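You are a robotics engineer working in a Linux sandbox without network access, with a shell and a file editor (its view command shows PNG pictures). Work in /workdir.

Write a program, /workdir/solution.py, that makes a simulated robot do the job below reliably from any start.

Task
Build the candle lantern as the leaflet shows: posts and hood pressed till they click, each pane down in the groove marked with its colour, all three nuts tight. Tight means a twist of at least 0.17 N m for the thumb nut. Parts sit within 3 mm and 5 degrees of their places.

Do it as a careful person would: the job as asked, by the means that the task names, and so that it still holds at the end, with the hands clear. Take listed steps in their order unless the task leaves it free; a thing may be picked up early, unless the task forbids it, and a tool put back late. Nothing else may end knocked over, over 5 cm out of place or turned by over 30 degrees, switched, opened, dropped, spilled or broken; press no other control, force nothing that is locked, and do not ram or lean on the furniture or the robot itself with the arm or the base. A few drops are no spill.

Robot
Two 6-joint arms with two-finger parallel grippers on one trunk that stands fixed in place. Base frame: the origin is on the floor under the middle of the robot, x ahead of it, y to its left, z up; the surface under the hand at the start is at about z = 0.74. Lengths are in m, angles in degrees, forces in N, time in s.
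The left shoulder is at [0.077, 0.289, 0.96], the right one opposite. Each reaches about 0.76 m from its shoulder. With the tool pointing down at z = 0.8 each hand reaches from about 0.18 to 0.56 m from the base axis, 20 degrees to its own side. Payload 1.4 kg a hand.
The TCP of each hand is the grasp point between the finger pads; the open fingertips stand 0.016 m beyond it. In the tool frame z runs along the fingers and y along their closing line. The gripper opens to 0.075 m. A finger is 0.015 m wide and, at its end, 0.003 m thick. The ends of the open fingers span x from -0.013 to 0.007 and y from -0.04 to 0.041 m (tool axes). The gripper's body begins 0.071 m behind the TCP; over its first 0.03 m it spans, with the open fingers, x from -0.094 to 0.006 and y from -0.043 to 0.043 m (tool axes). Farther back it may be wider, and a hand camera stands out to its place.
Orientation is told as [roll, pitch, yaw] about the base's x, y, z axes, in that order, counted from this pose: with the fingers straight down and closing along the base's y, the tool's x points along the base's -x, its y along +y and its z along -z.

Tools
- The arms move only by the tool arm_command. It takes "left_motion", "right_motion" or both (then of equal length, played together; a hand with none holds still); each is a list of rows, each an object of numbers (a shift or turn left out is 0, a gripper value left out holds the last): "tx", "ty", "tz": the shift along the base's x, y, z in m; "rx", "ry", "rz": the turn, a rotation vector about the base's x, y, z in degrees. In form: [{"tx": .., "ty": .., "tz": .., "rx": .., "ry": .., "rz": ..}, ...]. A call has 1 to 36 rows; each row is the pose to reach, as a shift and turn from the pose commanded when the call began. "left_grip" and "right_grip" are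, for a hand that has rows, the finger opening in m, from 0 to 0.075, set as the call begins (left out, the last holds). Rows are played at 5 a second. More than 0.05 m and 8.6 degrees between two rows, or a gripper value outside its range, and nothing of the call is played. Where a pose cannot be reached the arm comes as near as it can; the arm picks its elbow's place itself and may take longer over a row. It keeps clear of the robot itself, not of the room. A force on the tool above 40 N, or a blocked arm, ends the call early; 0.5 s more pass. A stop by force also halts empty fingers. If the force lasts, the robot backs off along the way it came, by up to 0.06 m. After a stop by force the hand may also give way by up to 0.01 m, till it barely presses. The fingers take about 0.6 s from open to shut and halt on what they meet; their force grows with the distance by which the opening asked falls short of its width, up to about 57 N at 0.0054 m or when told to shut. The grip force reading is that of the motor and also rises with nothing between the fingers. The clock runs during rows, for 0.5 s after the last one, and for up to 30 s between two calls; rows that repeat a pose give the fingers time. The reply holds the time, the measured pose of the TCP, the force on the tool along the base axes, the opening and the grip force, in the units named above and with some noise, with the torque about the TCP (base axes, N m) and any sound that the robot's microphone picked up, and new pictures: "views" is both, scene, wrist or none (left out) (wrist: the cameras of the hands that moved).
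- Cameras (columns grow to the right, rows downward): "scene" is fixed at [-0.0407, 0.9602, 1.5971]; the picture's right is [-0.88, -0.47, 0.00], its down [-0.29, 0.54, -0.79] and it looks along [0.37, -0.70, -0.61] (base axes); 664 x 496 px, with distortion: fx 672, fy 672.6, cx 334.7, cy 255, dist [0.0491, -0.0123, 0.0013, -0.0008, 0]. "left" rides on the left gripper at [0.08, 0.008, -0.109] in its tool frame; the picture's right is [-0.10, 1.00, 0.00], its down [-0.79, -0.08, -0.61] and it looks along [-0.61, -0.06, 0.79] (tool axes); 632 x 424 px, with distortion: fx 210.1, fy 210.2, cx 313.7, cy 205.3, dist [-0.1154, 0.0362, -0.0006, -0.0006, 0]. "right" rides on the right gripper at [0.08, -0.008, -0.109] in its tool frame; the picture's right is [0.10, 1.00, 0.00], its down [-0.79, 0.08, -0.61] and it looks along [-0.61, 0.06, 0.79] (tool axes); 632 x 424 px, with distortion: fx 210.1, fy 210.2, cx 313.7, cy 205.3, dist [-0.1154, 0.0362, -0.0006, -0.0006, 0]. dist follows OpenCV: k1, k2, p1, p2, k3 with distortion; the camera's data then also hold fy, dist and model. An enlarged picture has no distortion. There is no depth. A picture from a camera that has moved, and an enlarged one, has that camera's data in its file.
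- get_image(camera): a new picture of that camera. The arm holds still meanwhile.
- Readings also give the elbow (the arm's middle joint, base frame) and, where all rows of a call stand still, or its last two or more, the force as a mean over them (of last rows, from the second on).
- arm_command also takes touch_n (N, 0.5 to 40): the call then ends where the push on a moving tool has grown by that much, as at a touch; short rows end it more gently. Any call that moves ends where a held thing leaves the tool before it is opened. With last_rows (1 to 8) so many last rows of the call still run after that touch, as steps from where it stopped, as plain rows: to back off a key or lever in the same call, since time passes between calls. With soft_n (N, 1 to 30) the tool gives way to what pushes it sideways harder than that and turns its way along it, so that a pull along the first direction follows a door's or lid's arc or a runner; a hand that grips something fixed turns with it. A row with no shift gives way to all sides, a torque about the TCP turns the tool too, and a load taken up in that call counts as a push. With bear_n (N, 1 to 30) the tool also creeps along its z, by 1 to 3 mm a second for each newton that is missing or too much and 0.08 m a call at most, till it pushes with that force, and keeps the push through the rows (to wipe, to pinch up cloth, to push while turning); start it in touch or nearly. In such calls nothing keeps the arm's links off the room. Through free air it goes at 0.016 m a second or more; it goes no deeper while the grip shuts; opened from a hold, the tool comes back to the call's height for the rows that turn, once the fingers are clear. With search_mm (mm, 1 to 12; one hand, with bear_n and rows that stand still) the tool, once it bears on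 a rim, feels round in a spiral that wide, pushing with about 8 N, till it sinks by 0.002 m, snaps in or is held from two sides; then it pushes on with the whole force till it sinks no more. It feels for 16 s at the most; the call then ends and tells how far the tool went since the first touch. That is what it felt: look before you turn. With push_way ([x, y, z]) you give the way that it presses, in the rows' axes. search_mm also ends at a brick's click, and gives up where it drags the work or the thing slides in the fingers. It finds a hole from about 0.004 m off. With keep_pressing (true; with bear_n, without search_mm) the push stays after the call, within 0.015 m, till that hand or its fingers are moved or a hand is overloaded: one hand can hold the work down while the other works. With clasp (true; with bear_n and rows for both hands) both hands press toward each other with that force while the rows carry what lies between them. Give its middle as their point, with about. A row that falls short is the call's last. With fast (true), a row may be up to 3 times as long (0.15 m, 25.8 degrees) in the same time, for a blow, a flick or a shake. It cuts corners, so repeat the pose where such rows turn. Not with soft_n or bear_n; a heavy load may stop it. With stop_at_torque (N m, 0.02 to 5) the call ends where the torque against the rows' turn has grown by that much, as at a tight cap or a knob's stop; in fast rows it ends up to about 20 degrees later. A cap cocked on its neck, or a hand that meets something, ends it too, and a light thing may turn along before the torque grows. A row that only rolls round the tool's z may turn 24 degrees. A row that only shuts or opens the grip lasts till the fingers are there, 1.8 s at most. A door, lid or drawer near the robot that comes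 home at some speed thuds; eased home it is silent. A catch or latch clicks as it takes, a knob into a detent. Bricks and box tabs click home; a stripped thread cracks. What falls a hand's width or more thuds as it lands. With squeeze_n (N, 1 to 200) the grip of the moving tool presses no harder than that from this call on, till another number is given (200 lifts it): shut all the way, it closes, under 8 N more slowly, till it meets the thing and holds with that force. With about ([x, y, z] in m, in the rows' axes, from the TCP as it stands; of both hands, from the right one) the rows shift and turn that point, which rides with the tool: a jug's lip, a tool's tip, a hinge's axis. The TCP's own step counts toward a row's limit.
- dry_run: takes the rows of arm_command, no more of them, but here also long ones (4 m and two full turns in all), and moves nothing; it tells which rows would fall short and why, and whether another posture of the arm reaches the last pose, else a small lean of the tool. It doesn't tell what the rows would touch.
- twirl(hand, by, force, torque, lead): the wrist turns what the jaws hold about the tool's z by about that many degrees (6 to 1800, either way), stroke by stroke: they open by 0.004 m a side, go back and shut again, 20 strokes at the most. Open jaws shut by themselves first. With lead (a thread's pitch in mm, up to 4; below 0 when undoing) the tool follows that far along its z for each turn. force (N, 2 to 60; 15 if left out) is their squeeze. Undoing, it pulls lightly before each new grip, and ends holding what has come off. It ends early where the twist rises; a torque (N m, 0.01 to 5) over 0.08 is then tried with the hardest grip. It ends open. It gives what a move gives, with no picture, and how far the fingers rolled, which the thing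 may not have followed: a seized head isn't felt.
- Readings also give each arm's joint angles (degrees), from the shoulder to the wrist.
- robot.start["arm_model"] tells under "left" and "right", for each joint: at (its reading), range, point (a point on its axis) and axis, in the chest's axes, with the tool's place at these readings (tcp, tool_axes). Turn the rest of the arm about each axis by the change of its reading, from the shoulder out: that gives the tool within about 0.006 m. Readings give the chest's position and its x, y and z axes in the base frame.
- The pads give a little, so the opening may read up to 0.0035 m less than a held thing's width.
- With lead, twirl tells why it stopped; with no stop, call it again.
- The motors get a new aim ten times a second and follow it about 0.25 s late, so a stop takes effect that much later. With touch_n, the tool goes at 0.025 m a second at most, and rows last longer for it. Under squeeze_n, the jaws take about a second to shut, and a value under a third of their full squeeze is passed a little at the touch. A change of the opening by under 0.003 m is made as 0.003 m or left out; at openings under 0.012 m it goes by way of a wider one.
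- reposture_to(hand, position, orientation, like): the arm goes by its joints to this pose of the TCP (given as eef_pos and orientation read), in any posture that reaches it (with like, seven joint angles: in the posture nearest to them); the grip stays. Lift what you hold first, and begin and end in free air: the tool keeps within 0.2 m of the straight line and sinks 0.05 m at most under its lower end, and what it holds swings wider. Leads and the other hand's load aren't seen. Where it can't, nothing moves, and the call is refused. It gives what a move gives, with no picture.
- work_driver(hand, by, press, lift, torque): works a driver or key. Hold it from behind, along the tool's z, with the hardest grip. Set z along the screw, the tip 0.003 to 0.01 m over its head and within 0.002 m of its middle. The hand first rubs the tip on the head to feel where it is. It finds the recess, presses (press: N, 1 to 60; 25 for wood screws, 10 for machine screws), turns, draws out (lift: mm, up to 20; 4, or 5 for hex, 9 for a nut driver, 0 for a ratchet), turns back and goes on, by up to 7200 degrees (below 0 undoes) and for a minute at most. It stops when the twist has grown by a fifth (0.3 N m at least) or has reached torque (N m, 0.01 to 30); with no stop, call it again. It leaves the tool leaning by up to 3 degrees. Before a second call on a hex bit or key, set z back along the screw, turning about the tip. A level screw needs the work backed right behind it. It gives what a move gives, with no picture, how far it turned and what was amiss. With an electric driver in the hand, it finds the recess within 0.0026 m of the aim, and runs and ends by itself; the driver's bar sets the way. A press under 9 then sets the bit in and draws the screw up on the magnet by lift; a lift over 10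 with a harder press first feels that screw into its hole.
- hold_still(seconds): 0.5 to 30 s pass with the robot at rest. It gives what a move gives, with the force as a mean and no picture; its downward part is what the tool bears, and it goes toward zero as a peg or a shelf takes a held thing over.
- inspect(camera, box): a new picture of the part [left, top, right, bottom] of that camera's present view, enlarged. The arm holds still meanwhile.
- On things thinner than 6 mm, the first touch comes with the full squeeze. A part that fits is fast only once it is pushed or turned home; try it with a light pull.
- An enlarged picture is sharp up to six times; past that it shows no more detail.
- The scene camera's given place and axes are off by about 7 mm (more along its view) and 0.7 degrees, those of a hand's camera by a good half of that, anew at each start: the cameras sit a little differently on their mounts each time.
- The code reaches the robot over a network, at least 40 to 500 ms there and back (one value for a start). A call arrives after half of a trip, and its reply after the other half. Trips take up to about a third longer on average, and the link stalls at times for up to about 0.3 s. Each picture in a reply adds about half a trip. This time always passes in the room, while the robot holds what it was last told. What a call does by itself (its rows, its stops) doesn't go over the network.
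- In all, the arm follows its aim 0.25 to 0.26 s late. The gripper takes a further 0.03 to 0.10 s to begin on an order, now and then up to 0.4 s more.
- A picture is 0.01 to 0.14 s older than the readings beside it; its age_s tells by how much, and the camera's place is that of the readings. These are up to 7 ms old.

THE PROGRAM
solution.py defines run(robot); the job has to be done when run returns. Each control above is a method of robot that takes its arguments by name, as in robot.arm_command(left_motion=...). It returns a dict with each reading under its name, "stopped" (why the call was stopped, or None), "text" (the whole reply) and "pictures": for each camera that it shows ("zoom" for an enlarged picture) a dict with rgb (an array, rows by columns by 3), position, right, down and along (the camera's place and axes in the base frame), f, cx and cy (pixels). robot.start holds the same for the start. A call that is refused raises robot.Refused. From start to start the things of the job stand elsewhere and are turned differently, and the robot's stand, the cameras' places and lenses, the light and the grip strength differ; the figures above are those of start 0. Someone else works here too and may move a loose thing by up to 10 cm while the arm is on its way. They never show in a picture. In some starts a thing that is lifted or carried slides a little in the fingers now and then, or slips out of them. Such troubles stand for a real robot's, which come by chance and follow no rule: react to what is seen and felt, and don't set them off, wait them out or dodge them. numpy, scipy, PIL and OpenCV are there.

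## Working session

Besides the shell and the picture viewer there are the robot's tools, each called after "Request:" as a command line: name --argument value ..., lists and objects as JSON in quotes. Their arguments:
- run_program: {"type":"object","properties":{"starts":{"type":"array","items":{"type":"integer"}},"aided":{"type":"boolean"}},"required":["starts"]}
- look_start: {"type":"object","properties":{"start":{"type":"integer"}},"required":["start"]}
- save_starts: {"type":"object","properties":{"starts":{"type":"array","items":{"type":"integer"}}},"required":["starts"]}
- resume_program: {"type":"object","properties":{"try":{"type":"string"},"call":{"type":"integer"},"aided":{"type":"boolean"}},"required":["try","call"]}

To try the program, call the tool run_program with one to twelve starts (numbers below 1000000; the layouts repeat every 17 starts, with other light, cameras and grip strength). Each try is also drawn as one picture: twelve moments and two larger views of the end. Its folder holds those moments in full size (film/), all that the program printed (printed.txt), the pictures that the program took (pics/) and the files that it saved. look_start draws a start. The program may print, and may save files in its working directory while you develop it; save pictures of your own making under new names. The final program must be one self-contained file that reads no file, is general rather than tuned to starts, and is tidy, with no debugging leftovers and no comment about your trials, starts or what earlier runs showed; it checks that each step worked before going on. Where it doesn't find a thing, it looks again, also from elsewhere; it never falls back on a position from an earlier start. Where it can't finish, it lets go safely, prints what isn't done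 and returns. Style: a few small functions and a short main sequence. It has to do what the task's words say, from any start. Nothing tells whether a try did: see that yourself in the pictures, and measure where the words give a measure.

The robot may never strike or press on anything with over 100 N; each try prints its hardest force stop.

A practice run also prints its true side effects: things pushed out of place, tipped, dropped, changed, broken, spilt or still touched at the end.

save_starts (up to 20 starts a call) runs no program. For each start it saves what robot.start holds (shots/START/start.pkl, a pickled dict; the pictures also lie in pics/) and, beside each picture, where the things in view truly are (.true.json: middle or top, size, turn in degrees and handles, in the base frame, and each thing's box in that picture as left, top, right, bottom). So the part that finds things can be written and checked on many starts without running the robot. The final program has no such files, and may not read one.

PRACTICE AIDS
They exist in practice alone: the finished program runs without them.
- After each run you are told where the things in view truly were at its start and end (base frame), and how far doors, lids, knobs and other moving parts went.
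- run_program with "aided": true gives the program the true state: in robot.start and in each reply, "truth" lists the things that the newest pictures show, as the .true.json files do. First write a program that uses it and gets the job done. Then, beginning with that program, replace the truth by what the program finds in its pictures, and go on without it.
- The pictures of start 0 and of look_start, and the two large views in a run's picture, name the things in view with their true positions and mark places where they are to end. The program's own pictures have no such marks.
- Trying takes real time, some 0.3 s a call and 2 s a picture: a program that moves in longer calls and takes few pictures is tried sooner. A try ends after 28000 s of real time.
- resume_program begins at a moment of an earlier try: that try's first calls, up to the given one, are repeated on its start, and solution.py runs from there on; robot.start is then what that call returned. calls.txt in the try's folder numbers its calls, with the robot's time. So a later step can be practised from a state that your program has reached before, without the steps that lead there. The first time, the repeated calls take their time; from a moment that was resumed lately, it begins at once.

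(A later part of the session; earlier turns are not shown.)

```bash
cd /workdir && cat src/w_main.py src/y_dev.py src/z_exp.py; cat dev/ed.py dev/fv.py dev/replay.py
```

```text
# ---------------------------------------------------------------- the job

def move_aside(cell, thing, kept_free=np.zeros((0, 3))):
    """Put a loose thing down at a free spot in easy reach."""
    ways = [plan(cell, thing, spot, 0.02) for spot in itertools.islice(free_spots(cell, thing, kept_free), 3)]
    way = min(ways, key=lambda way: way.cost)
    say('aside', thing.kind.name, [round(w.cost, 2) for w in ways], way.end[:2, 3])  #DEV
    take(cell, thing, way)
    set_down(cell, thing, way.end)


def set_up_base(cell):
    base, goal = cell.lantern, station(cell)
    area = footprint(goal)
    for thing in cell.things:
        if thing.kind in LOOSE and clearance(thing.skin, area).min() < 0.02:
            move_aside(cell, thing, area)
    way = plan(cell, base, goal, 0.025)
    say('BASE WAY', way.cost, way.tilt, way.arm.name, gap(way.start, way.end))  #DEV
    take(cell, base, way)
    set_down(cell, base, way.end)
    say('BASE GOAL', goal[:2, 3], heading(way.end[:3, 0]))  #DEV
    for view in close_views(cell, base):
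        found = cell.fit(base, [view], joined(blur_of(view, base.place), doubt(0.006, 0.0005, 0.1, 5)))
        if found.quality > SURE:
            base.put(upright(found.place))
            return sort_colours(cell)
    raise Trouble('base lost')


def open_seats(cell, kind):
    """The seats that still lack their part, the farthest from the left arm first."""
    taken = [child.local[:3, 3] for child in cell.lantern.children if child.kind is kind and child.done]
    seats = [seat for seat in SEATS[kind] if all(norm(seat[:3, 3] - place) > 0.01 for place in taken)]
    return sorted(seats, key=lambda seat: -norm((cell.lantern.place @ seat - cell.arms[0].shoulder)[:3, 3]))


def part_for(cell, kind, seat):
    """The nearest loose part that suits a seat."""
    parts = [thing for thing in cell.all(kind) if not thing.done]
    if kind is PANE:
        parts = [pane for pane in parts if pane.orange == cell.marks[round(heading(seat[:3, 3])) % 360]]
    return min(parts, key=lambda thing: norm((thing.place - cell.lantern.place @ seat)[:3, 3]))


def plan_to(cell, thing, seat):
    return plan(cell, thing, cell.lantern.place @ seat, thing.kind.mouths[0] + HOVER)


def pass_over(cell, pane, seat):
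    """Stand a pane in a slot from which the other hand can take it to its own."""
    place, parent, options = pane.place, pane.parent, []
    for slot in open_seats(cell, PANE):
        first = plan_to(cell, pane, slot)
        pane.put(cell.lantern.place @ slot)
        options.append((first.cost + plan_to(cell, pane, seat).cost, first))
        pane.put(place, parent)
    insert(cell, pane, min(options, key=lambda option: option[0])[1])


def install(cell, thing, seat):
    way = plan_to(cell, thing, seat)
    say('PLAN', thing.kind.name, way.cost, way.tilt)  #DEV
    if way.tilt > (50 if thing.kind in (HOOD, FRAME, ROOF, SLEEVE, POST) else 42):
        if thing.kind is PANE:
            pass_over(cell, thing, seat)
        elif not thing.parent:
            move_aside(cell, thing)
        way = plan_to(cell, thing, seat)
    if not way.arm:
        raise Trouble(f'no way to bring the {thing.kind.name} to its place')
    say('WAY', way.cost, way.arm.name, way.tilt)  #DEV
    insert(cell, thing, way)
    thing.done = True


def build(cell):
    for kind in SEATS:
        for seat in open_seats(cell, kind):
            install(cell, part_for(cell, kind, seat), seat)
            checkpoint(cell, kind.name)  #DEV


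# ---- development harness (not in the final program)
import pickle, time, os, sys, traceback
np.set_printoptions(precision=4, suppress=True, linewidth=200)
cv2.setNumThreads(1)
class Dev: log=None; n=0; pics=0; fits=0; t=0; out='.'; stop=()
def say(*a):
    if Dev.log is None: Dev.log=open(Dev.out+'/log.txt','w',buffering=1)
    print(f'[c{Dev.n} {Dev.t:.0f}s cpu{time.process_time():.0f}]',*a,file=Dev.log)
class Tap:
    def __init__(s,robot):
        s.robot,s.start,s.Refused=robot,robot.start,robot.Refused;s.f=open('tape.pkl','wb');s.dump(('start',{},robot.start))
    def dump(s,x):
        name,k,r=x;r=dict(r);r['pictures']={c:{**p,'rgb':cv2.imencode('.png',p['rgb'],[cv2.IMWRITE_PNG_COMPRESSION,1])[1]} for c,p in r.get('pictures',{}).items()}
        pickle.dump((name,k,r),s.f);s.f.flush()
    def __getattr__(s,name):
        if name.startswith('__'): raise AttributeError(name)
        def call(**k):
            Dev.n+=1;r=getattr(s.robot,name)(**k);s.dump((name,k,r));Dev.t=r.get('time_s',Dev.t)
            extra=[l for l in r.get('text','').split('\n') if not l.startswith(('left_','right_','chest','time_s')) and l.strip() and 'allow a turn' not in l]
            if name!='inspect' and extra: say('   TEXT',extra)
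            return r
        return call
def overlay(view,shape,place,hiders,guess=None):
    im=(np.sqrt(view.light)**.8*255).astype('u1')
    for T,c in ((guess,(80,80,255)),(place,None)):
        if T is None: continue
        o=Outline(view,shape,T,hiders)
        if len(o.points):
            for u,w in zip(o.drawn(T)[0],o.measure(T,1)[2]): cv2.circle(im,tuple(np.round(u*16).astype(int).tolist()),10,c or ((0,255,0) if w>.3 else (255,0,0)),-1,cv2.LINE_AA,4)
    return im if view.camera.name=='scene' else im[::-1,::-1]
_fit=fit
def fit(views,shape,guess,spread,hiders=()):
    f=_fit(views,shape,guess,spread,hiders);Dev.fits+=1;fr=sys._getframe(1)
    thing=fr.f_locals.get('thing');who=fr.f_code.co_name
    while who in('fit','<listcomp>','<genexpr>'): fr=fr.f_back;who=fr.f_code.co_name;thing=thing or fr.f_locals.get('thing')
    d=guess[:3,:3]@gap(guess,f.place).reshape(2,3).T
    say(f'  fit#{Dev.fits} {who} {thing.kind.name if thing else ""} {"+".join(v.camera.name for v in views)} q={f.quality:.2f} at',f.place[:3,3].round(4),'d',(d[:,0]*1e3).round(1),(d[:,1]/DEGREE).round(1))
    os.makedirs(Dev.out+'/fits',exist_ok=True)
    cv2.imwrite(f'{Dev.out}/fits/{Dev.fits:03d}.jpg',np.hstack([cv2.resize(overlay(v,shape,f.place,hiders),(632,421)) for v in views])[...,::-1],[cv2.IMWRITE_JPEG_QUALITY,88])
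    return f
def dump_cell(cell,name):
    keep=[(c,c.robot,c.lens) for c in (cell.scene,*cell.arms)];kinds=[(t,t.kind) for t in cell.things]
    for c,_,l in keep: c.robot=None;c.lens={**l,'rgb':l['rgb'][...,:0]}
    class P(pickle.Pickler):
        def persistent_id(s,o):
            if isinstance(o,Kind): return ('kind',o.name)
            if isinstance(o,type) and o.__name__ in('Cell','Arm','Camera','Thing','Sighting'): return ('class',o.__name__)
    P(open(f'{Dev.out}/{name}.cell','wb')).dump(cell)
    for c,r,l in keep: c.robot=r;c.lens=l
def load_cell(path,robot=None):
    class U(pickle.Unpickler):
        def persistent_load(s,p): return globals()[p[1]] if p[0]=='class' else next(k for k in globals().values() if isinstance(k,Kind) and k.name==p[1])
    cell=U(open(path,'rb')).load()
    for c in (cell.scene,*cell.arms): c.robot=robot
    return cell
def checkpoint(cell,name):
    dump_cell(cell,f'ck{Dev.n:04d}');say('CHECKPOINT',Dev.n,name)
    if name in Dev.stop: raise SystemExit
def begin(robot):
    "cell from scratch, or from the checkpoint that tmp/resume.txt names"
    if robot.start['time_s']==0: return None
    run,n=open('/workdir/tmp/resume.txt').read().split();Dev.n=int(n)
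    cell=load_cell(f'/workdir/runs/{run}/ck{Dev.n:04d}.cell',robot)
    for a in cell.arms: a.read(robot.start)
    return cell
def dump_any(obj,cell,path):
    keep=[(c,c.robot,c.lens) for c in (cell.scene,*cell.arms)]
    for c,_,l in keep: c.robot=None;c.lens={**l,'rgb':l['rgb'][...,:0]}
    class P(pickle.Pickler):
        def persistent_id(s,o):
            if isinstance(o,Kind): return ('kind',o.name)
            if isinstance(o,type) and o.__name__ in('Cell','Arm','Camera','Thing','Sighting','View','Solid','Shape','Fit'): return ('class',o.__name__)
    P(open(path,'wb')).dump(obj)
    for c,r,l in keep: c.robot=r;c.lens=l
def load_any(path):
    class U(pickle.Unpickler):
        def persistent_load(s,p): return globals()[p[1]] if p[0]=='class' else next(k for k in globals().values() if isinstance(k,Kind) and k.name==p[1])
    return U(open(path,'rb')).load()
def run(robot):
    robot=Tap(robot);Dev.stop=open('/workdir/tmp/stop.txt').read().split()
    cell=None
    try:
        cell=begin(robot)
        if not cell:
            cell=Cell(robot);survey(cell);cell.ready=False
            for t in cell.things:
                if not t.parent: say(t.kind.name,t.place[:3,3],round(heading(t.place[:3,0]),1))
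            checkpoint(cell,'survey')
        if not cell.ready:
            set_up_base(cell);cell.ready=True;checkpoint(cell,'base')
        build(cell)
    except SystemExit: pass
    except Exception:
        say(traceback.format_exc());cell and dump_cell(cell,'crash');print(traceback.format_exc()[-200:])
def sub(path,a,b,n=1):
    path='/workdir/src/'+path;s=open(path).read()
    assert a in s,(path,a)
    open(path,'w').write(s.replace(a,b,n))
def cut(path,a,b,new):
    "replace from marker a up to (not including) marker b"
    path='/workdir/src/'+path;s=open(path).read();i=s.index(a);j=s.index(b,i+1) if b else len(s)
    open(path,'w').write(s[:i]+new+s[j:])
import sys,cv2,vis
# fv.py rundir cols scale n1 n2 ...
d,cols,scale=sys.argv[1],int(sys.argv[2]),float(sys.argv[3]);ns=[n for a in sys.argv[4:] for n in (range(int(a.split('-')[0]),int(a.split('-')[-1])+1))]
vis.sheet([cv2.imread(f'/workdir/runs/{d}/fits/{n:03d}.jpg')[...,::-1] for n in ns],'a.png',cols,scale,ns)
"""replay(run): run that run's own solution against its tape; hooks may be set on the namespace"""
import pickle,cv2,os,sys,numpy as np
class Replay:
    class Refused(Exception): pass
    def __init__(s,d):
        s.f=open(f'/workdir/runs/{d}/tape.pkl','rb');s.start=s.next()[2]
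    def next(s):
        n,k,r=pickle.load(s.f)
        for p in r.get('pictures',{}).values(): p['rgb']=cv2.imdecode(p['rgb'],1)
        return n,k,r
    def __getattr__(s,name):
        if name.startswith('__'): raise AttributeError(name)
        def call(**k):
            n,kk,r=s.next();assert n==name,(n,name);return r
        return call
def replay(d,hook=None):
    os.makedirs('/workdir/tmp/rp',exist_ok=True);os.chdir('/workdir/tmp/rp')
    import types;m=types.ModuleType('sol');sys.modules['sol']=m
    exec(compile(open(f'/workdir/runs/{d}/solution.py').read(),'sol','exec'),m.__dict__)
    m.Tap.dump=lambda s,x:None
    if hook: hook(m)
    m.run(Replay(d));return m
```

```bash
cd /workdir && grep -v 'fit#' runs/016_start9/log.txt | tail -45 | cut -c1-260
```

```text
[c163 325s cpu41] grasped cup 0.0494
[c165 329s cpu41]     glide right miss [ 0.01 -0.01  0.13  0.21 -0.11 -0.04] lead [-0.1 -1.  -1.   1.   0.2  0.2] mm [ 1.4 -0.   0.8] w 0.63
[c166 329s cpu42] travel right cost 0.42 rows 30 of 6
[c167 336s cpu42]     glide right miss [-0.13  0.14 -0.1   0.23  0.04 -0.11] lead [ 1.   1.   1.  -1.   0.9  0.8] mm [0.4 0.7 1. ] w 0.56
[c169 338s cpu42]     glide right miss [ 0.05  0.07 -0.08 -0.12 -0.09 -0.04] lead [-1.   1.   1.  -1.   1.  -0.3] mm [-0.7 -0.3  0. ] w 0.59
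[c170 340s cpu42]     glide right miss [-0.16  0.39 -0.2  -0.33  0.08  0.22] lead [-0.2  1.   1.  -1.  -0.1 -0.8] mm [-2.   0.8  1.2] w 0.00
[c173 344s cpu42]     glide right miss [-0.   -0.04 -0.2   0.5  -0.07 -0.07] lead [-0.4 -1.  -1.   1.   0.2  0.3] mm [ 0.2  0.5 -0.6] w 0.00
[c173 344s cpu43] WAY 4.916168979972132 right 26
[c173 344s cpu43] travel right cost 0.00 rows 6 of 1
[c174 347s cpu43]     glide right miss [ 0.16 -0.26  0.13  0.12 -0.29 -0.21] lead [-1.  1. -1.  1.  1.  1.] mm [ 0.9 -0.  -0.8] w 0.00
[c176 349s cpu43]     glide right miss [ 0.06 -0.06  0.28 -0.4   0.02 -0.15] lead [-0.9  1.   1.  -1.  -1.   0.7] mm [0.4 0.  0.5] w 0.00
[c177 350s cpu43]     glide right miss [-0.07 -0.1   0.23 -0.2   0.08  0.08] lead [-0.1  1.   1.  -1.  -0.8 -1. ] mm [0.3 0.8 0.2] w 0.00
[c178 352s cpu43] grasped cup 0.0492
[c180 355s cpu43]    TEXT ['stopped in row 6 (right hand): the held thing left the tool; the commanded pose is now the measured one']
[c181 356s cpu43] Traceback (most recent call last):
  File "solution.py", line 1791, in run
    build(cell)
    ~~~~~^^^^^^
  File "solution.py", line 1697, in build
    install(cell, part_for(cell, kind, seat), seat)
    ~~~~~~~^^^^^^^^^^^^^^^^^^^^^^^^^^^^^^^^^^^^^^^^
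  File "solution.py", line 1690, in install
    insert(cell, thing, way)
    ~~~~~~^^^^^^^^^^^^^^^^^^
  File "solution.py", line 1602, in insert
    take(cell, thing, way)
    ~~~~^^^^^^^^^^^^^^^^^^
  File "solution.py", line 1496, in take
    way.arm.move(raised(way.arm.place, 0.034), 0.006)
    ~~~~~~~~~~~~^^^^^^^^^^^^^^^^^^^^^^^^^^^^^^^^^^^^^
  File "solution.py", line 848, in move
    self.glide(self.way(line(self.place, tool, step)), free=free)
    ~~~~~~~~~~^^^^^^^^^^^^^^^^^^^^^^^^^^^^^^^^^^^^^^^^^^^^^^^^^^^
  File "solution.py", line 836, in glide
    self.play(aims, opening)
    ~~~~~~~~~^^^^^^^^^^^^^^^
  File "solution.py", line 793, in play
    clicked |= self.command([dict(zip(('tx', 'ty', 'tz', 'rx', 'ry', 'rz'), r.tolist())) for r in rows],
               ~~~~~~~~~~~~^^^^^^^^^^^^^^^^^^^^^^^^^^^^^^^^^^^^^^^^^^^^^^^^^^^^^^^^^^^^^^^^^^^^^^^^^^^^^
                            **({} if opening is None else {self.name + '_grip': min(opening, WIDE)}))
                            ^^^^^^^^^^^^^^^^^^^^^^^^^^^^^^^^^^^^^^^^^^^^^^^^^^^^^^^^^^^^^^^^^^^^^^^^^
  File "solution.py", line 775, in command
    raise Trouble(reply['stopped'] or 'the arm falls short')
<run_path>.Trouble: stopped in row 6 (right hand): the held thing left the tool; the commanded pose is now the measured one
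```

```bash
cd /workdir && tail -75 runs/016_start3/log.txt | cut -c1-220
```

```text
[c444 884s cpu83]     off [-3.1  1.2 10.9] [ 0.6  0.4 -2. ]
[c445 884s cpu83]   fit#250 register base left q=0.56 at [0.4114 0.0878 0.7391] d [-0.1 -0.7 -0.9] [-0.1  0.1  0.3]
[c446 884s cpu83]   fit#251 register base right q=0.57 at [0.4091 0.0872 0.7397] d [-2.5 -1.3 -0.3] [-0.2  0.3  0.4]
[c446 884s cpu83]   fit#252 measure pane left+right q=0.53 at [0.3688 0.1383 0.7575] d [ 0.9 -1.3 -0.4] [-0.7 -0.3  0.2]
[c446 884s cpu83]     off [-1.5  1.  10.5] [ 0.4 -0.3 -1.8]
[c447 887s cpu83]     glide left miss [-0.04 -0.17 -0.44  0.47 -0.13  1.78] lead [ 0.  1. -1.  1. -1.  1.] mm [-1.1  1.9 -2.6] w 0.36
[c448 887s cpu84]   fit#253 register base left q=0.49 at [0.4111 0.0892 0.7409] d [-0.5  0.7  0.9] [0.1 0.6 0.3]
[c449 887s cpu84]   fit#254 register base right q=0.46 at [0.4089 0.0867 0.7409] d [-2.6 -1.7  0.9] [-0.3  0.4  0.1]
[c449 887s cpu84]   fit#255 measure pane left+right q=0.47 at [0.3682 0.1359 0.759 ] d [ 1.1 -3.8 -2.4] [-1.7 -0.7  0.2]
[c449 887s cpu84]     off [-0.1 -1.  12. ] [-0.5 -1.  -1.4]
[c450 890s cpu84]     glide left miss [-0.13  0.03 -0.3   0.35  0.44  1.87] lead [-1.  1. -1.  1.  1.  1.] mm [-1.   1.3 -1. ] w 0.36
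[c451 890s cpu84]   fit#256 register base left q=0.48 at [0.4108 0.0885 0.7409] d [-0.7  0.   0.9] [0.1 0.6 0.2]
[c452 890s cpu84]   fit#257 register base right q=0.46 at [0.4089 0.0867 0.741 ] d [-2.6 -1.8  1. ] [-0.3  0.4  0.2]
[c452 890s cpu84]   fit#258 measure pane left+right q=0.49 at [0.3662 0.1387 0.7585] d [-0.4  1.1 -0.5] [0.4 0.1 0.6]
[c452 890s cpu84]     off [-3.5 -0.6 11.5] [-0.4  0.8 -0.9]
[c453 893s cpu85]     glide left miss [-0.05 -0.39 -0.03 -0.03  0.17  1.18] lead [-1. -1. -1.  1.  1.  1.] mm [-1.2  1.4 -2.8] w 0.37
[c454 893s cpu85]   fit#259 register base left q=0.46 at [0.4109 0.0889 0.7408] d [-0.6  0.4  0.8] [0.2 0.6 0.2]
[c455 893s cpu85]   fit#260 register base right q=0.47 at [0.4089 0.0869 0.7405] d [-2.6 -1.6  0.5] [-0.4  0.4  0.1]
[c455 893s cpu85]   fit#261 measure pane left+right q=0.49 at [0.366  0.1393 0.759 ] d [ 0.   0.5 -0.3] [ 0.3 -0.  -0.3]
[c455 893s cpu85]     off [-4.1 -0.4 12. ] [-0.2  1.1 -1.3]
[c456 896s cpu85]     glide left miss [ 0.01  0.19 -0.22  0.02 -0.05  1.26] lead [ 0.  -1.   1.  -1.   0.1  1. ] mm [-1.6  1.   0. ] w 0.36
[c457 896s cpu85]   fit#262 register base left q=0.47 at [0.4109 0.0888 0.7407] d [-0.6  0.3  0.7] [0.1 0.6 0.2]
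[c458 896s cpu85]   fit#263 register base right q=0.47 at [0.4089 0.0869 0.7404] d [-2.6 -1.6  0.4] [-0.4  0.4  0.1]
[c458 896s cpu86]   fit#264 measure pane left+right q=0.49 at [0.3666 0.1388 0.759 ] d [-0.1  0.6 -0.1] [0.1 0.  0.2]
[c458 896s cpu86]     off [-3.4 -0.2 12. ] [ 0.   0.6 -1. ]
[c459 899s cpu86]     glide left miss [ 0.03 -0.06  0.04 -0.31 -0.19  0.95] lead [ 0.4 -0.2  0.  -1.  -1.   1. ] mm [-1.6  1.1 -0.3] w 0.34
[c460 899s cpu86]   fit#265 register base left q=0.47 at [0.4107 0.089  0.7404] d [-0.8  0.5  0.4] [0.1 0.6 0.2]
[c461 899s cpu86]   fit#266 register base right q=0.48 at [0.4091 0.0868 0.7405] d [-2.4 -1.6  0.5] [-0.4  0.4  0.1]
[c461 899s cpu86]   fit#267 measure pane left+right q=0.49 at [0.3664 0.139  0.7589] d [0.  0.1 0.2] [-0.1  0.  -0.1]
[c461 899s cpu86]     off [-3.6 -0.3 11.9] [-0.   0.7 -1.1]
[c462 902s cpu86]     glide left miss [-0.04  0.55  0.39 -0.96 -0.05  1.25] lead [ 0.1  1.   1.  -1.  -1.   1. ] mm [-1.5  1.5  5.1] w 0.34
[c462 902s cpu86]     off [-3.1 -0.   7.2] [ 0.   0.4 -1.2]
[c463 902s cpu86]   fit#268 register base left q=0.56 at [0.4118 0.0883 0.7395] d [ 0.3 -0.2 -0.5] [-0.  -0.   0.4]
[c464 902s cpu87]   fit#269 register base right q=0.57 at [0.4093 0.0872 0.7398] d [-2.2 -1.3 -0.2] [-0.2  0.3  0.3]
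[c464 902s cpu87]   fit#270 measure pane left+right q=0.48 at [0.367  0.1379 0.7557] d [ 0.1 -0.8  1.5] [-0.2  0.   0.5]
[c464 902s cpu87]     off [-2.4 -0.5  8.7] [-0.1  0.3 -0.7]
[c465 906s cpu87]     glide left miss [ 0.02  0.86  0.69 -1.48  0.04  0.91] lead [-0.9  1.   1.  -1.  -0.2  1. ] mm [-1.5  1.1  8.2] w 0.34
[c465 906s cpu87]     off [-2.2 -0.4  6.2] [-0.   0.2 -0.9]
[c466 907s cpu87]     off [-2.3 -1.2  6.4] [-0.   0.2 -1. ]
[c469 911s cpu87]     glide left miss [-0.09  0.06 -0.07  0.12  0.04 -0.15] lead [ 0.2 -1.  -1.   1.  -0.2 -0.2] mm [ 0.4  0.3 -0.3] w 0.00
[c470 911s cpu87]   fit#271 register base left q=0.58 at [0.4116 0.089  0.7393] d [ 0.1  0.5 -0.7] [-0.   0.1  0.5]
[c471 911s cpu87]   fit#272 register base right q=0.57 at [0.4093 0.0872 0.7398] d [-2.3 -1.3 -0.2] [-0.2  0.3  0.3]
[c471 911s cpu87]   fit#273 measure pane left+right q=0.51 at [0.3663 0.1411 0.7537] d [-0.1  3.4  0.3] [ 1.6  0.5 -1.2]
[c471 911s cpu87]     off [-5.2  1.   6.7] [ 0.7  1.8 -2.4]
[c471 911s cpu87] SEATED pane [ 0.0595 -0.0356  0.0137]
[c471 911s cpu87] WAY 1.8368871477473498 right 42
[c471 911s cpu87] travel left cost 0.00 rows 16 of 1
[c472 918s cpu87]     glide left miss [ 0.04  0.34 -0.35  0.48 -0.28 -0.58] lead [ 1. -1. -1.  1. -1. -1.] mm [ 0.6 -0.1 -0.4] w 0.00
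[c472 918s cpu88] travel right cost 0.00 rows 13 of 1
[c473 922s cpu88]     glide right miss [-0.02 -0.21  0.61 -0.34 -0.11 -0.22] lead [ 1. -1.  1. -1. -1. -1.] mm [0.8 0.8 0.8] w 0.00
[c474 922s cpu88]   fit#274 grasp pane right q=0.67 at [0.3659 0.1341 0.7465] d [-3.1 -2.4 -0.5] [ 0.5 -0.8  1.4]
[c475 924s cpu88]     glide right miss [ 0.01 -0.2   0.19 -0.03 -0.14 -0.18] lead [ 1.   1.   1.  -1.   0.6  0.6] mm [ 1.   0.  -0.1] w 0.00
[c476 926s cpu88]     glide right miss [-0.07  0.16  0.11 -0.1   0.08  0.09] lead [ 1.  1.  1. -1. -1. -1.] mm [-0.1  0.6  2.4] w 0.00
[c477 927s cpu88]     glide right miss [-0.08  0.16  0.07 -0.05  0.08  0.09] lead [ 0.   1.   1.  -1.  -0.2 -0. ] mm [-1.1  1.2  2.2] w 0.00
[c478 928s cpu88]     glide right miss [ 0.16 -0.02  0.12 -0.1  -0.15 -0.02] lead [-1.   1.   1.  -1.   0.8  1. ] mm [ 0.7 -0.2  0.9] w 0.00
[c479 930s cpu88] grasped pane 0.0022
[c481 933s cpu88]     glide right miss [ 0.02 -0.16 -0.22  0.27 -0.03 -0.05] lead [-0.3 -1.  -1.   1.   0.3  0.3] mm [-0.4  0.1 -2.7] w 0.45
[c481 933s cpu88] travel right cost 205.52 rows 10 of 11
[c481 933s cpu88] Traceback (most recent call last):
  File "solution.py", line 1791, in run
    build(cell)
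    ~~~~~^^^^^^
  File "solution.py", line 1697, in build
    install(cell, part_for(cell, kind, seat), seat)
    ~~~~~~~^^^^^^^^^^^^^^^^^^^^^^^^^^^^^^^^^^^^^^^^
  File "solution.py", line 1690, in install
    insert(cell, thing, way)
    ~~~~~~^^^^^^^^^^^^^^^^^^
  File "solution.py", line 1603, in insert
    travel(cell, arm, *arm.way([raised(way.end, rise) @ inverse(thing.local)]))
    ~~~~~~^^^^^^^^^^^^^^^^^^^^^^^^^^^^^^^^^^^^^^^^^^^^^^^^^^^^^^^^^^^^^^^^^^^^^
  File "solution.py", line 1073, in travel
    raise Trouble('no free way')
<run_path>.Trouble: no free way
```

```bash
cd /workdir && grep -v 'register\|glide' runs/016_start3/log.txt | sed -n '/CHECKPOINT.*base/,$p' | cut -c1-170 | head -230
```

```text
[c137 318s cpu38] CHECKPOINT 137 base
[c137 318s cpu38] PLAN cup 4.913125017667927 26
[c137 318s cpu38] WAY 4.913125017667927 right 26
[c137 318s cpu38] travel left cost 0.00 rows 13 of 1
[c138 323s cpu38] travel right cost 0.00 rows 15 of 1
[c140 327s cpu38]   fit#87 grasp cup right q=0.58 at [ 0.5169 -0.402   0.7412] d [ 1.2 -0.9  1.2] [-0.3 -0.2  0. ]
[c145 336s cpu38] grasped cup 0.049
[c147 339s cpu39] travel right cost 0.54 rows 38 of 7
[c149 350s cpu40] travel left cost 0.00 rows 17 of 1
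[c152 354s cpu40]   fit#90 measure cup left+right q=0.56 at [0.4111 0.0911 0.7691] d [-1.6  1.7 -0.5] [-0.1  0.1 -0. ]
[c152 354s cpu40]     off [ 2.3  1.2 18.1] [-0.2 -0.3 -0.1]
[c155 357s cpu41]   fit#93 measure cup left+right q=0.58 at [0.4117 0.0901 0.7668] d [ 1.  -0.7  0.6] [-0.  -0.2 -0. ]
[c155 357s cpu41]     off [ 1.6  0.4 15.8] [-0.4 -0.3 -0. ]
[c158 360s cpu41]   fit#96 measure cup left+right q=0.55 at [0.4112 0.0894 0.7613] d [-0.3  0.4  0.1] [-0.   0.3 -0. ]
[c158 360s cpu41]     off [ 0.8  0.6 10.3] [ 0.2 -0.1  0.1]
[c159 364s cpu41]     off [-0.3  0.6  0.2] [0.  0.2 0.1]
[c160 366s cpu41]     off [-0.2  0.1  0.3] [-0.1  0.1  0.1]
[c161 367s cpu41]     off [-0.1  0.7 -0.5] [0.2 0.1 0. ]
[c166 371s cpu42]   fit#99 measure cup left+right q=0.57 at [0.4115 0.0885 0.7509] d [ 0.5 -0.4 -0.6] [ 0.2 -0.  -0. ]
[c166 371s cpu42]     off [-0.   0.  -0.1] [ 0.1 -0.2  0.1]
[c166 371s cpu42] SEATED cup [0.     0.     0.0109]
[c166 371s cpu42] CHECKPOINT 166 cup
[c166 371s cpu42] PLAN candle 2.864103554824542 34
[c166 371s cpu42] WAY 2.864103554824542 left 34
[c166 371s cpu43] travel right cost 0.29 rows 29 of 6
[c167 381s cpu43] travel left cost 0.00 rows 18 of 1
[c169 386s cpu43]   fit#100 grasp candle left q=0.62 at [0.645  0.5063 0.7408] d [-0.3  0.1  0.8] [ 0.1  0.3 -0.1]
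[c174 394s cpu43] grasped candle 0.0385
[c176 398s cpu44] travel left cost 0.51 rows 35 of 8
[c178 408s cpu44] travel right cost 0.00 rows 19 of 1
[c181 413s cpu44]   fit#103 measure candle left+right q=0.86 at [0.4102 0.0901 0.7789] d [-2.2  1.6 -0.5] [0.2 0.2 0.1]
[c181 413s cpu44]     off [-1.8  1.1 24.9] [0.2 0.  0.3]
[c184 416s cpu45]   fit#106 measure candle left+right q=0.86 at [0.411  0.0898 0.7765] d [0.9 0.4 0.3] [-0.  -0.1 -0. ]
[c184 416s cpu45]     off [-0.9  1.1 22.5] [0.3 0.2 0. ]
[c187 419s cpu46]   fit#109 measure candle left+right q=0.88 at [0.4117 0.0876 0.7739] d [-0.5 -0.4  0.3] [ 0.1 -0.1 -0. ]
[c187 419s cpu46]     off [ 0.4 -0.7 19.9] [ 0.  -0.2 -0.1]
[c188 422s cpu46]     off [0.3 0.1 9.3] [ 0.  -0.1 -0.1]
[c189 424s cpu46]     off [ 0.5 -0.5  0.4] [-0.  -0.  -0.1]
[c190 426s cpu46]     off [-0.2 -0.2 -0.3] [ 0.   0.1 -0. ]
[c195 430s cpu46]   fit#112 measure candle left+right q=0.80 at [0.4117 0.0876 0.754 ] d [ 0.  -0.5  0. ] [0.1 0.4 0. ]
[c195 430s cpu46]     off [ 0.4 -0.7  0. ] [ 0.1  0.4 -0. ]
[c195 430s cpu46] SEATED candle [-0.0004  0.0007  0.014 ]
[c195 430s cpu46] CHECKPOINT 195 candle
[c195 430s cpu46] PLAN sleeve 0.46118913266500106 26
[c195 430s cpu46] WAY 0.46118913266500106 right 26
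[c195 430s cpu47] travel left cost 0.08 rows 20 of 5
[c196 437s cpu47] travel right cost 0.00 rows 15 of 1
[c198 441s cpu47]   fit#113 grasp sleeve right q=0.51 at [ 0.4573 -0.1588  0.7567] d [ 1.  -1.2  0.7] [ 0.  -0.2  0. ]
[c201 447s cpu47] grasped sleeve 0.0119
[c203 450s cpu47] travel right cost 0.27 rows 20 of 9
[c204 456s cpu48] travel left cost 0.00 rows 15 of 1
[c207 460s cpu48]   fit#116 measure sleeve left+right q=0.75 at [0.4262 0.0155 0.8967] d [ 0.6  1.5 -0.4] [ 0.1 -0.2  0. ]
[c207 460s cpu48]     off [ -0.4  -0.3 140.7] [-0.2  0.1 -0.1]
[c210 463s cpu49]   fit#119 measure sleeve left+right q=0.76 at [0.4269 0.016  0.8967] d [ 0.3 -0.5 -0.2] [-0.   0.1  0. ]
[c210 463s cpu49]     off [  0.4  -0.4 140.7] [-0.2  0.   0.1]
[c213 466s cpu49]   fit#122 measure sleeve left+right q=0.73 at [0.4259 0.0154 0.8941] d [-0.4  0.6 -0. ] [-0.1 -0.1  0. ]
[c213 466s cpu49]     off [ -0.7  -0.2 138.1] [-0.3  0.   0. ]
[c214 470s cpu49]     off [  0.6   0.2 127.2] [-0.3 -0.1  0. ]
[c215 475s cpu49]     off [ 1.   0.9 -0.2] [-0.2 -0.3 -0. ]
[c216 476s cpu49]     off [ 1.3  0.4 -0.2] [-0.1 -0.4 -0.2]
[c221 480s cpu50]   fit#125 measure sleeve left+right q=0.60 at [0.4258 0.0163 0.7556] d [-0.6 -1.1 -0.8] [0.1 0.5 0. ]
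[c221 480s cpu50]     off [-0.2  0.6 -0.4] [ 0.2 -0.1 -0. ]
[c221 480s cpu50] SEATED sleeve [-0.0364  0.064   0.0156]
[c221 480s cpu50] CHECKPOINT 221 sleeve
[c221 480s cpu50] PLAN sleeve 1.2943301363047008 42
[c221 480s cpu50] WAY 1.2943301363047008 left 42
[c221 480s cpu50] travel right cost 0.12 rows 25 of 7
[c222 489s cpu50] travel left cost 0.00 rows 15 of 1
[c224 493s cpu50]   fit#126 grasp sleeve left q=0.57 at [ 0.4503 -0.1945  0.7569] d [-0.6 -1.3  0.9] [-0.1 -0.1 -0. ]
[c227 498s cpu51] grasped sleeve 0.0119
[c229 502s cpu51] travel left cost 0.27 rows 23 of 9
[c230 508s cpu51] travel right cost 0.00 rows 20 of 1
[c233 514s cpu52]   fit#129 measure sleeve left+right q=0.78 at [0.4687 0.1377 0.8997] d [-0.4 -0.4 -1.4] [-0.  -0.3 -0. ]
[c233 514s cpu52]     off [  1.7   0.7 143.7] [-0.  -0.5  0.2]
[c236 517s cpu52]   fit#132 measure sleeve left+right q=0.80 at [0.4681 0.138  0.8974] d [1.3 1.1 1.2] [-0.1 -0.2 -0. ]
[c236 517s cpu52]     off [  1.    0.8 141.4] [-0.1 -0.2  0. ]
[c239 520s cpu52]   fit#135 measure sleeve left+right q=0.77 at [0.4678 0.1381 0.8939] d [-0.6 -1.2 -0.3] [ 0.  0. -0.]
[c239 520s cpu53]     off [  0.7   0.8 137.9] [-0.   0.2  0.1]
[c240 523s cpu53]     off [ -0.5  -0.7 127.2] [-0.1 -0.1  0.2]
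[c241 528s cpu53]     off [-0.5 -0.9 -0.2] [ 0.1  0.  -0.1]
[c242 530s cpu53]     off [-1.1 -0.8 -0.7] [ 0.   0.2 -0.2]
[c247 534s cpu53]   fit#138 measure sleeve left+right q=0.66 at [0.4668 0.1381 0.7555] d [ 0.  -0.6 -0.6] [-0.1 -0.2  0. ]
[c247 534s cpu53]     off [-0.3  0.5 -0.5] [-0.  -0.1  0.1]
[c247 534s cpu53] SEATED sleeve [-0.0367 -0.0646  0.0155]
[c247 534s cpu53] CHECKPOINT 247 sleeve
[c247 534s cpu53] PLAN sleeve 0.47168725415933127 26
[c247 534s cpu53] WAY 0.47168725415933127 right 26
[c247 534s cpu54] travel left cost 0.12 rows 21 of 7
[c248 541s cpu54] travel right cost 0.00 rows 13 of 1
[c250 545s cpu54]   fit#139 grasp sleeve right q=0.51 at [ 0.446  -0.2298  0.756 ] d [ 0.5 -1.   0. ] [-0.1  0.1  0. ]
[c253 550s cpu54] grasped sleeve 0.0119
[c255 554s cpu54] travel right cost 0.27 rows 24 of 9
[c256 560s cpu55] travel left cost 0.00 rows 18 of 1
[c259 566s cpu55]   fit#142 measure sleeve left+right q=0.73 at [0.3422 0.1129 0.8974] d [-0.4  2.1  0.4] [-0.4 -0.1  0. ]
[c259 566s cpu55]     off [  1.4  -0.2 141.4] [-0.5  0.5 -0.2]
[c262 568s cpu55]   fit#145 measure sleeve left+right q=0.67 at [0.3415 0.1125 0.8966] d [ 0.3  0.2 -0.4] [ 0.3 -0.3  0. ]
[c262 568s cpu55]     off [  0.5   0.2 140.6] [-0.3 -0.4  0.1]
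[c265 571s cpu56]   fit#148 measure sleeve left+right q=0.65 at [0.3409 0.1121 0.8947] d [ 0.3 -0.4  0.7] [-0.1  0.1 -0. ]
[c265 571s cpu56]     off [ -0.1   0.4 138.7] [-0.2 -0.2  0.2]
[c266 575s cpu56]     off [  0.4  -0.7 126.7] [-0.1 -0.   0.1]
[c267 580s cpu56]     off [2.1 0.2 2. ] [-0.2 -0.7  0.1]
[c268 581s cpu56]     off [1.5 1.5 0. ] [-0.1 -0.5  0.2]
[c273 586s cpu56]   fit#151 measure sleeve left+right q=0.63 at [0.3413 0.1128 0.7556] d [ 0.7 -1.3 -0.8] [-0.1  0.5  0. ]
[c273 586s cpu56]     off [ 0.7  0.6 -0.4] [ 0.1 -0.1  0.3]
[c273 586s cpu56] SEATED sleeve [ 0.0744 -0.0008  0.0156]
[c273 586s cpu56] CHECKPOINT 273 sleeve
[c273 586s cpu57] PLAN post 0.4371103871539018 26
[c273 586s cpu57] WAY 0.4371103871539018 left 26
[c273 586s cpu57] travel right cost 0.12 rows 27 of 7
[c274 594s cpu57] travel left cost 0.00 rows 15 of 1
[c276 599s cpu57]   fit#152 grasp post left q=0.62 at [ 0.4735 -0.0511  0.7478] d [ 1.1 -0.2  0.8] [-0.1 -0.2 -0. ]
[c279 604s cpu57] grasped post 0.0119
[c281 608s cpu58] travel left cost 0.03 rows 8 of 5
[c282 611s cpu58] travel right cost 0.00 rows 19 of 1
[c285 616s cpu58]   fit#155 measure post left+right q=0.70 at [0.4822 0.0643 0.7679] d [-0.9  0.6 -1.6] [0.1 0.4 0. ]
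[c285 616s cpu58]     off [ 0.7 -0.6 20.9] [ 0.   0.1 -0.1]
[c288 619s cpu59]   fit#158 measure post left+right q=0.72 at [0.4812 0.0649 0.7657] d [ 0.4 -0.2  0.8] [-0.  -0.1 -0. ]
[c288 619s cpu59]     off [-0.5 -0.3 18.7] [0.1 0.2 0.1]
[c291 622s cpu59]   fit#161 measure post left+right q=0.71 at [0.4816 0.0647 0.7614] d [ 0.1 -0.1 -0.3] [ 0. -0.  0.]
[c291 622s cpu59]     off [-0.1 -0.4 14.4] [0.  0.  0.1]
[c292 625s cpu59]     off [0.4 0.1 3.9] [ 0.1 -0.2 -0.2]
[c293 627s cpu59]     off [ 0.5 -0.3  0.7] [-0.1 -0.3 -0.3]
[c296 633s cpu59]    TEXT ['heard: snap']
[c296 633s cpu59]     off [-4.4 -0.6 -3.7] [-0.1  0.4 -0.3]
[c301 637s cpu60]   fit#164 measure post left+right q=0.67 at [0.4818 0.065  0.7469] d [-0.2  1.3  0.6] [ 0.2  0.5 -0. ]
[c301 637s cpu60]     off [ 0.1  0.  -0.1] [ 0.   0.1 -0.2]
[c301 637s cpu60] SEATED post [-0.0741 -0.      0.0069]
[c301 637s cpu60] CHECKPOINT 301 post
[c301 637s cpu60] PLAN post 0.06559392076547053 10
[c301 637s cpu60] WAY 0.06559392076547053 right 10
[c301 637s cpu60] travel left cost 0.06 rows 21 of 6
[c302 645s cpu60] travel right cost 0.00 rows 9 of 1
[c304 648s cpu61]   fit#165 grasp post right q=0.60 at [ 0.4674 -0.0868  0.7479] d [ 0.3 -0.4  0.9] [ 0.1 -0.1 -0. ]
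[c307 653s cpu61] grasped post 0.0119
[c309 656s cpu61] travel right cost 0.29 rows 14 of 6
[c310 661s cpu61] travel left cost 0.00 rows 14 of 1
[c313 665s cpu62]   fit#168 measure post left+right q=0.73 at [0.3556 0.04   0.7664] d [ 0.3 -0.3 -1.5] [-0.1  0.1 -0. ]
[c313 665s cpu62]     off [-0.   0.8 19.4] [ 0.   0.2 -0.1]
[c316 668s cpu62]   fit#171 measure post left+right q=0.71 at [0.3559 0.0398 0.7641] d [0.3 0.2 0.3] [ 0.1 -0.  -0. ]
[c316 668s cpu62]     off [ 0.1  0.4 17.1] [ 0.   0.1 -0. ]
[c319 671s cpu63]   fit#174 measure post left+right q=0.77 at [0.3563 0.0401 0.7603] d [-0.5  0.5  0. ] [-0.1  0.   0. ]
[c319 671s cpu63]     off [ 0.5  0.4 13.3] [-0.1 -0.1 -0.1]
[c320 674s cpu63]     off [0.5 0.8 3.6] [-0.1 -0.1  0.1]
[c321 676s cpu63]     off [0.2 0.4 0.8] [0.  0.1 0. ]
[c324 682s cpu63]    TEXT ['heard: snap']
[c324 682s cpu63]     off [-0.5  1.8 -3.6] [0.1 0.2 0.1]
[c329 686s cpu63]   fit#177 measure post left+right q=0.72 at [0.3561 0.0397 0.747 ] d [ 0.7 -0.5  0.2] [ 0.2  0.1 -0. ]
[c329 686s cpu63]     off [ 0.2  0.2 -0. ] [ 0.1 -0.1  0.1]
[c329 686s cpu63] SEATED post [0.0371 0.0638 0.007 ]
[c329 686s cpu63] CHECKPOINT 329 post
[c329 686s cpu63] PLAN post 0.7256501779457991 34
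[c329 686s cpu63] WAY 0.7256501779457991 right 34
[c329 686s cpu63] travel left cost 0.00 rows 14 of 1
[c330 692s cpu64] travel right cost 0.06 rows 12 of 6
[c332 696s cpu64]   fit#178 grasp post right q=0.71 at [ 0.4618 -0.1224  0.7473] d [ 0.1 -0.4  0.3] [ 0.1 -0.2 -0. ]
[c336 703s cpu64] grasped post 0.0119
[c338 706s cpu64] travel right cost 0.31 rows 22 of 7
[c339 712s cpu65] travel left cost 0.00 rows 13 of 1
[c342 716s cpu65]   fit#181 measure post left+right q=0.65 at [0.3986 0.1621 0.7684] d [-0.7 -0.1 -1.6] [-0.4  0.1 -0. ]
[c342 716s cpu65]     off [ 1.9 -1.  21.4] [-0.4 -0.3 -0. ]
[c345 719s cpu66]   fit#184 measure post left+right q=0.65 at [0.3981 0.162  0.767 ] d [ 0.5 -0.   0.8] [ 0.2 -0.  -0. ]
[c345 719s cpu66]     off [ 1.6 -0.6 20. ] [-0.2 -0.2 -0.1]
[c348 722s cpu66]   fit#187 measure post left+right q=0.70 at [0.3969 0.1606 0.7595] d [-0.2  0.  -0.1] [-0.1  0.1  0. ]
[c348 722s cpu66]     off [-0.2 -0.4 12.5] [-0.2  0.  -0.1]
[c349 726s cpu66]     off [-0.1 -0.3  3.4] [-0.1  0.1 -0.1]
[c350 727s cpu66]     off [ 0.9 -0.1  0.8] [-0.1 -0.2 -0. ]
[c353 733s cpu66]    TEXT ['heard: snap']
[c353 733s cpu66]     off [-4.3  4.8 -6.8] [0.5 0.8 0.4]
[c358 738s cpu67]   fit#190 measure post left+right q=0.62 at [0.3966 0.1609 0.7468] d [-1.1 -0.3 -0. ] [-0.3  0.4  0. ]
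[c358 738s cpu67]     off [-0.2  0.  -0.2] [ 0.1  0.2 -0.1]
[c358 738s cpu67] SEATED post [ 0.037  -0.0639  0.0068]
[c358 738s cpu67] CHECKPOINT 358 post
[c358 738s cpu67] PLAN frame 1.9749530062636207 49
[c358 738s cpu67] WAY 1.9749530062636207 left 49
[c358 738s cpu67] travel right cost 0.06 rows 27 of 6
[c359 747s cpu67] travel left cost 0.00 rows 20 of 1
[c361 752s cpu68]   fit#191 grasp frame left q=0.64 at [0.6687 0.3149 0.7405] d [0.  1.1 0.5] [-0.1 -0.1  0.2]
[c366 761s cpu68] grasped frame 0.0245
[c368 765s cpu68] travel left cost 0.30 rows 26 of 7
[c369 772s cpu69] travel right cost 0.00 rows 20 of 1
[c372 778s cpu69]   fit#194 measure frame left+right q=0.61 at [0.4122 0.0894 0.9002] d [ 0.3  1.4 -0.3] [-0.2 -0.3 -0.1]
[c372 778s cpu69]     off [-0.3 -1.1 48.2] [0.1 0.4 0. ]
[c375 781s cpu70]   fit#197 measure frame left+right q=0.61 at [0.4119 0.0887 0.897 ] d [ 0.5 -0.2  0.7] [-0.1 -0.2  0.1]
[c375 781s cpu70]     off [-0.3 -0.3 45. ] [-0.   0.1  0. ]
[c378 784s cpu71]   fit#200 measure frame left+right q=0.61 at [0.4127 0.0878 0.8938] d [-0.3 -0.1 -0.2] [0.  0.1 0. ]
[c378 784s cpu71]     off [-1.3  0.3 41.8] [0.1 0.2 0. ]
[c381 787s cpu71]   fit#203 measure frame left+right q=0.61 at [0.4099 0.0899 0.8937] d [ 0.1 -0.7  0.1] [ 0.  -0.  -0.1]
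[c381 787s cpu71]     off [ 2.  -0.8 41.7] [-0.  -0.4  0.1]
[c384 790s cpu72]   fit#206 measure frame left+right q=0.60 at [0.4112 0.0885 0.8932] d [ 0.3  0.9 -0.1] [-0.   0.1  0.1]
[c384 790s cpu72]     off [ 0.3  0.1 41.2] [0.2 0.1 0.1]
[c385 793s cpu72]     off [ 0.1 -1.7 31.2] [0.1 0.  0.3]
[c388 795s cpu73]   fit#209 measure frame left+right q=0.61 at [0.4115 0.0886 0.8697] d [-0.6 -0.8 -0.4] [-0.  -0.1 -0.1]
[c388 795s cpu73]     off [ 0.1 -0.2 17.7] [-0.   0.   0.1]
[c391 798s cpu73]   fit#212 measure frame left+right q=0.60 at [0.4115 0.0887 0.8671] d [0.1 0.3 0.1] [0.  0.  0.1]
[c391 798s cpu73]     off [ 0.1 -0.1 15.1] [0.  0.  0.1]
[c392 802s cpu73]     off [-0.3 -1.2  4.5] [0.1 0.1 0.1]
[c393 804s cpu73]     off [ 0.   0.5 -0. ] [ 0.   0.2 -0.1]
[c394 805s cpu73]     off [ 0.4  0.6 -0.8] [-0.  -0.1 -0.2]
[c399 809s cpu74]   fit#215 measure frame left+right q=0.60 at [0.4113 0.088  0.8517] d [ 0.5  0.1 -0.1] [-0.1  0.1  0.1]
[c399 809s cpu74]     off [ 0.   0.5 -0.3] [0.1 0.  0. ]
[c399 809s cpu74] SEATED frame [0.     0.0005 0.1117]
[c399 809s cpu74] CHECKPOINT 399 frame
[c399 809s cpu74] PLAN pane inf 90
[c399 809s cpu75] travel right cost 0.00 rows 20 of 1
[c400 818s cpu75] travel left cost 0.04 rows 12 of 1
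[c402 821s cpu76]   fit#216 grasp pane left q=0.56 at [0.466  0.2767 0.7458] d [ 0.1  0.2 -0.2] [ 1.3 -0.1 -0.5]
[c406 828s cpu76] grasped pane 0.0018
[c408 832s cpu76] travel left cost 0.36 rows 23 of 10
[c409 838s cpu77] travel right cost 0.00 rows 23 of 1
[c412 844s cpu77]   fit#219 measure pane left+right q=0.47 at [0.3693 0.1396 0.8736] d [-0.5  4.  -1.9] [-0.4 -0.2 -2.6]
[c412 844s cpu77]     off [ -2.1   2.3 126.6] [ 0.  -0.7 -2.4]
[c415 847s cpu78]   fit#222 measure pane left+right q=0.47 at [0.3705 0.1343 0.8748] d [ 1.3 -1.6  1.9] [0.5 0.3 1.8]
[c415 847s cpu78]     off [  2.6  -0.3 127.8] [0.2 0.6 1.9]
[c418 850s cpu78]   fit#225 measure pane left+right q=0.47 at [0.3669 0.138  0.8658] d [-1.9  2.9 -1.8] [ 0.6  0.2 -1.6]
[c418 850s cpu78]     off [ -2.6  -0.6 118.8] [ 0.3  0.7 -1.6]
[c421 853s cpu79]   fit#228 measure pane left+right q=0.48 at [0.3695 0.1332 0.8699] d [ 1.3 -2.8 -0. ] [-1.5 -0.6 -0.4]
[c421 853s cpu79]     off [  2.8  -1.8 122.9] [-0.4 -1.4 -0.9]
[c424 856s cpu79]   fit#231 measure pane left+right q=0.47 at [0.3686 0.138  0.8671] d [-0.4  0.5 -0.6] [ 0.5  0.4 -1. ]
[c424 856s cpu79]     off [ -1.5   0.7 120.1] [-0.1  0.6 -1. ]
[c427 859s cpu80]   fit#234 measure pane left+right q=0.51 at [0.3693 0.1376 0.8666] d [0.2 0.3 0.8] [ 0.2  0.  -0.3]
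[c427 859s cpu80]     off [ -0.7   0.9 119.6] [ 0.2  0.2 -0.3]
[c428 863s cpu80]     off [ -1.2  -0.9 113.6] [ 0.1 -0.  -0.3]
[c429 868s cpu80]    TEXT ['heard: pop']
[c431 868s cpu81]   fit#237 measure pane left+right q=0.48 at [0.367  0.1366 0.7712] d [-3.  -3.  -0.4] [-1.7  1.2 -0.5]
[c431 868s cpu81]     off [-1.5 -1.4 24.2] [-1.3 -0.4 -1.8]
[c434 871s cpu81]   fit#240 measure pane left+right q=0.51 at [0.368  0.1386 0.7683] d [-0.4 -0.6  1.1] [-0.1  0.1  0.2]
[c434 871s cpu81]     off [-2.3  0.7 21.3] [ 0.   0.  -1.5]
[c437 874s cpu82]   fit#243 measure pane left+right q=0.50 at [0.3681 0.1388 0.768 ] d [ 0.   0.1 -0. ] [-0.1  0.   0. ]
[c437 874s cpu82]     off [-2.4  0.8 21. ] [ 0.1  0.1 -1.5]
[c440 877s cpu82]   fit#246 measure pane left+right q=0.49 at [0.3678 0.1397 0.7669] d [-0.1  1.1  0.4] [ 0.5  0.1 -0.2]
```

```bash
cd /workdir/dev && python3 fv.py 016_start3 1 1.3 264 267 273
```

```text
(no output)
```

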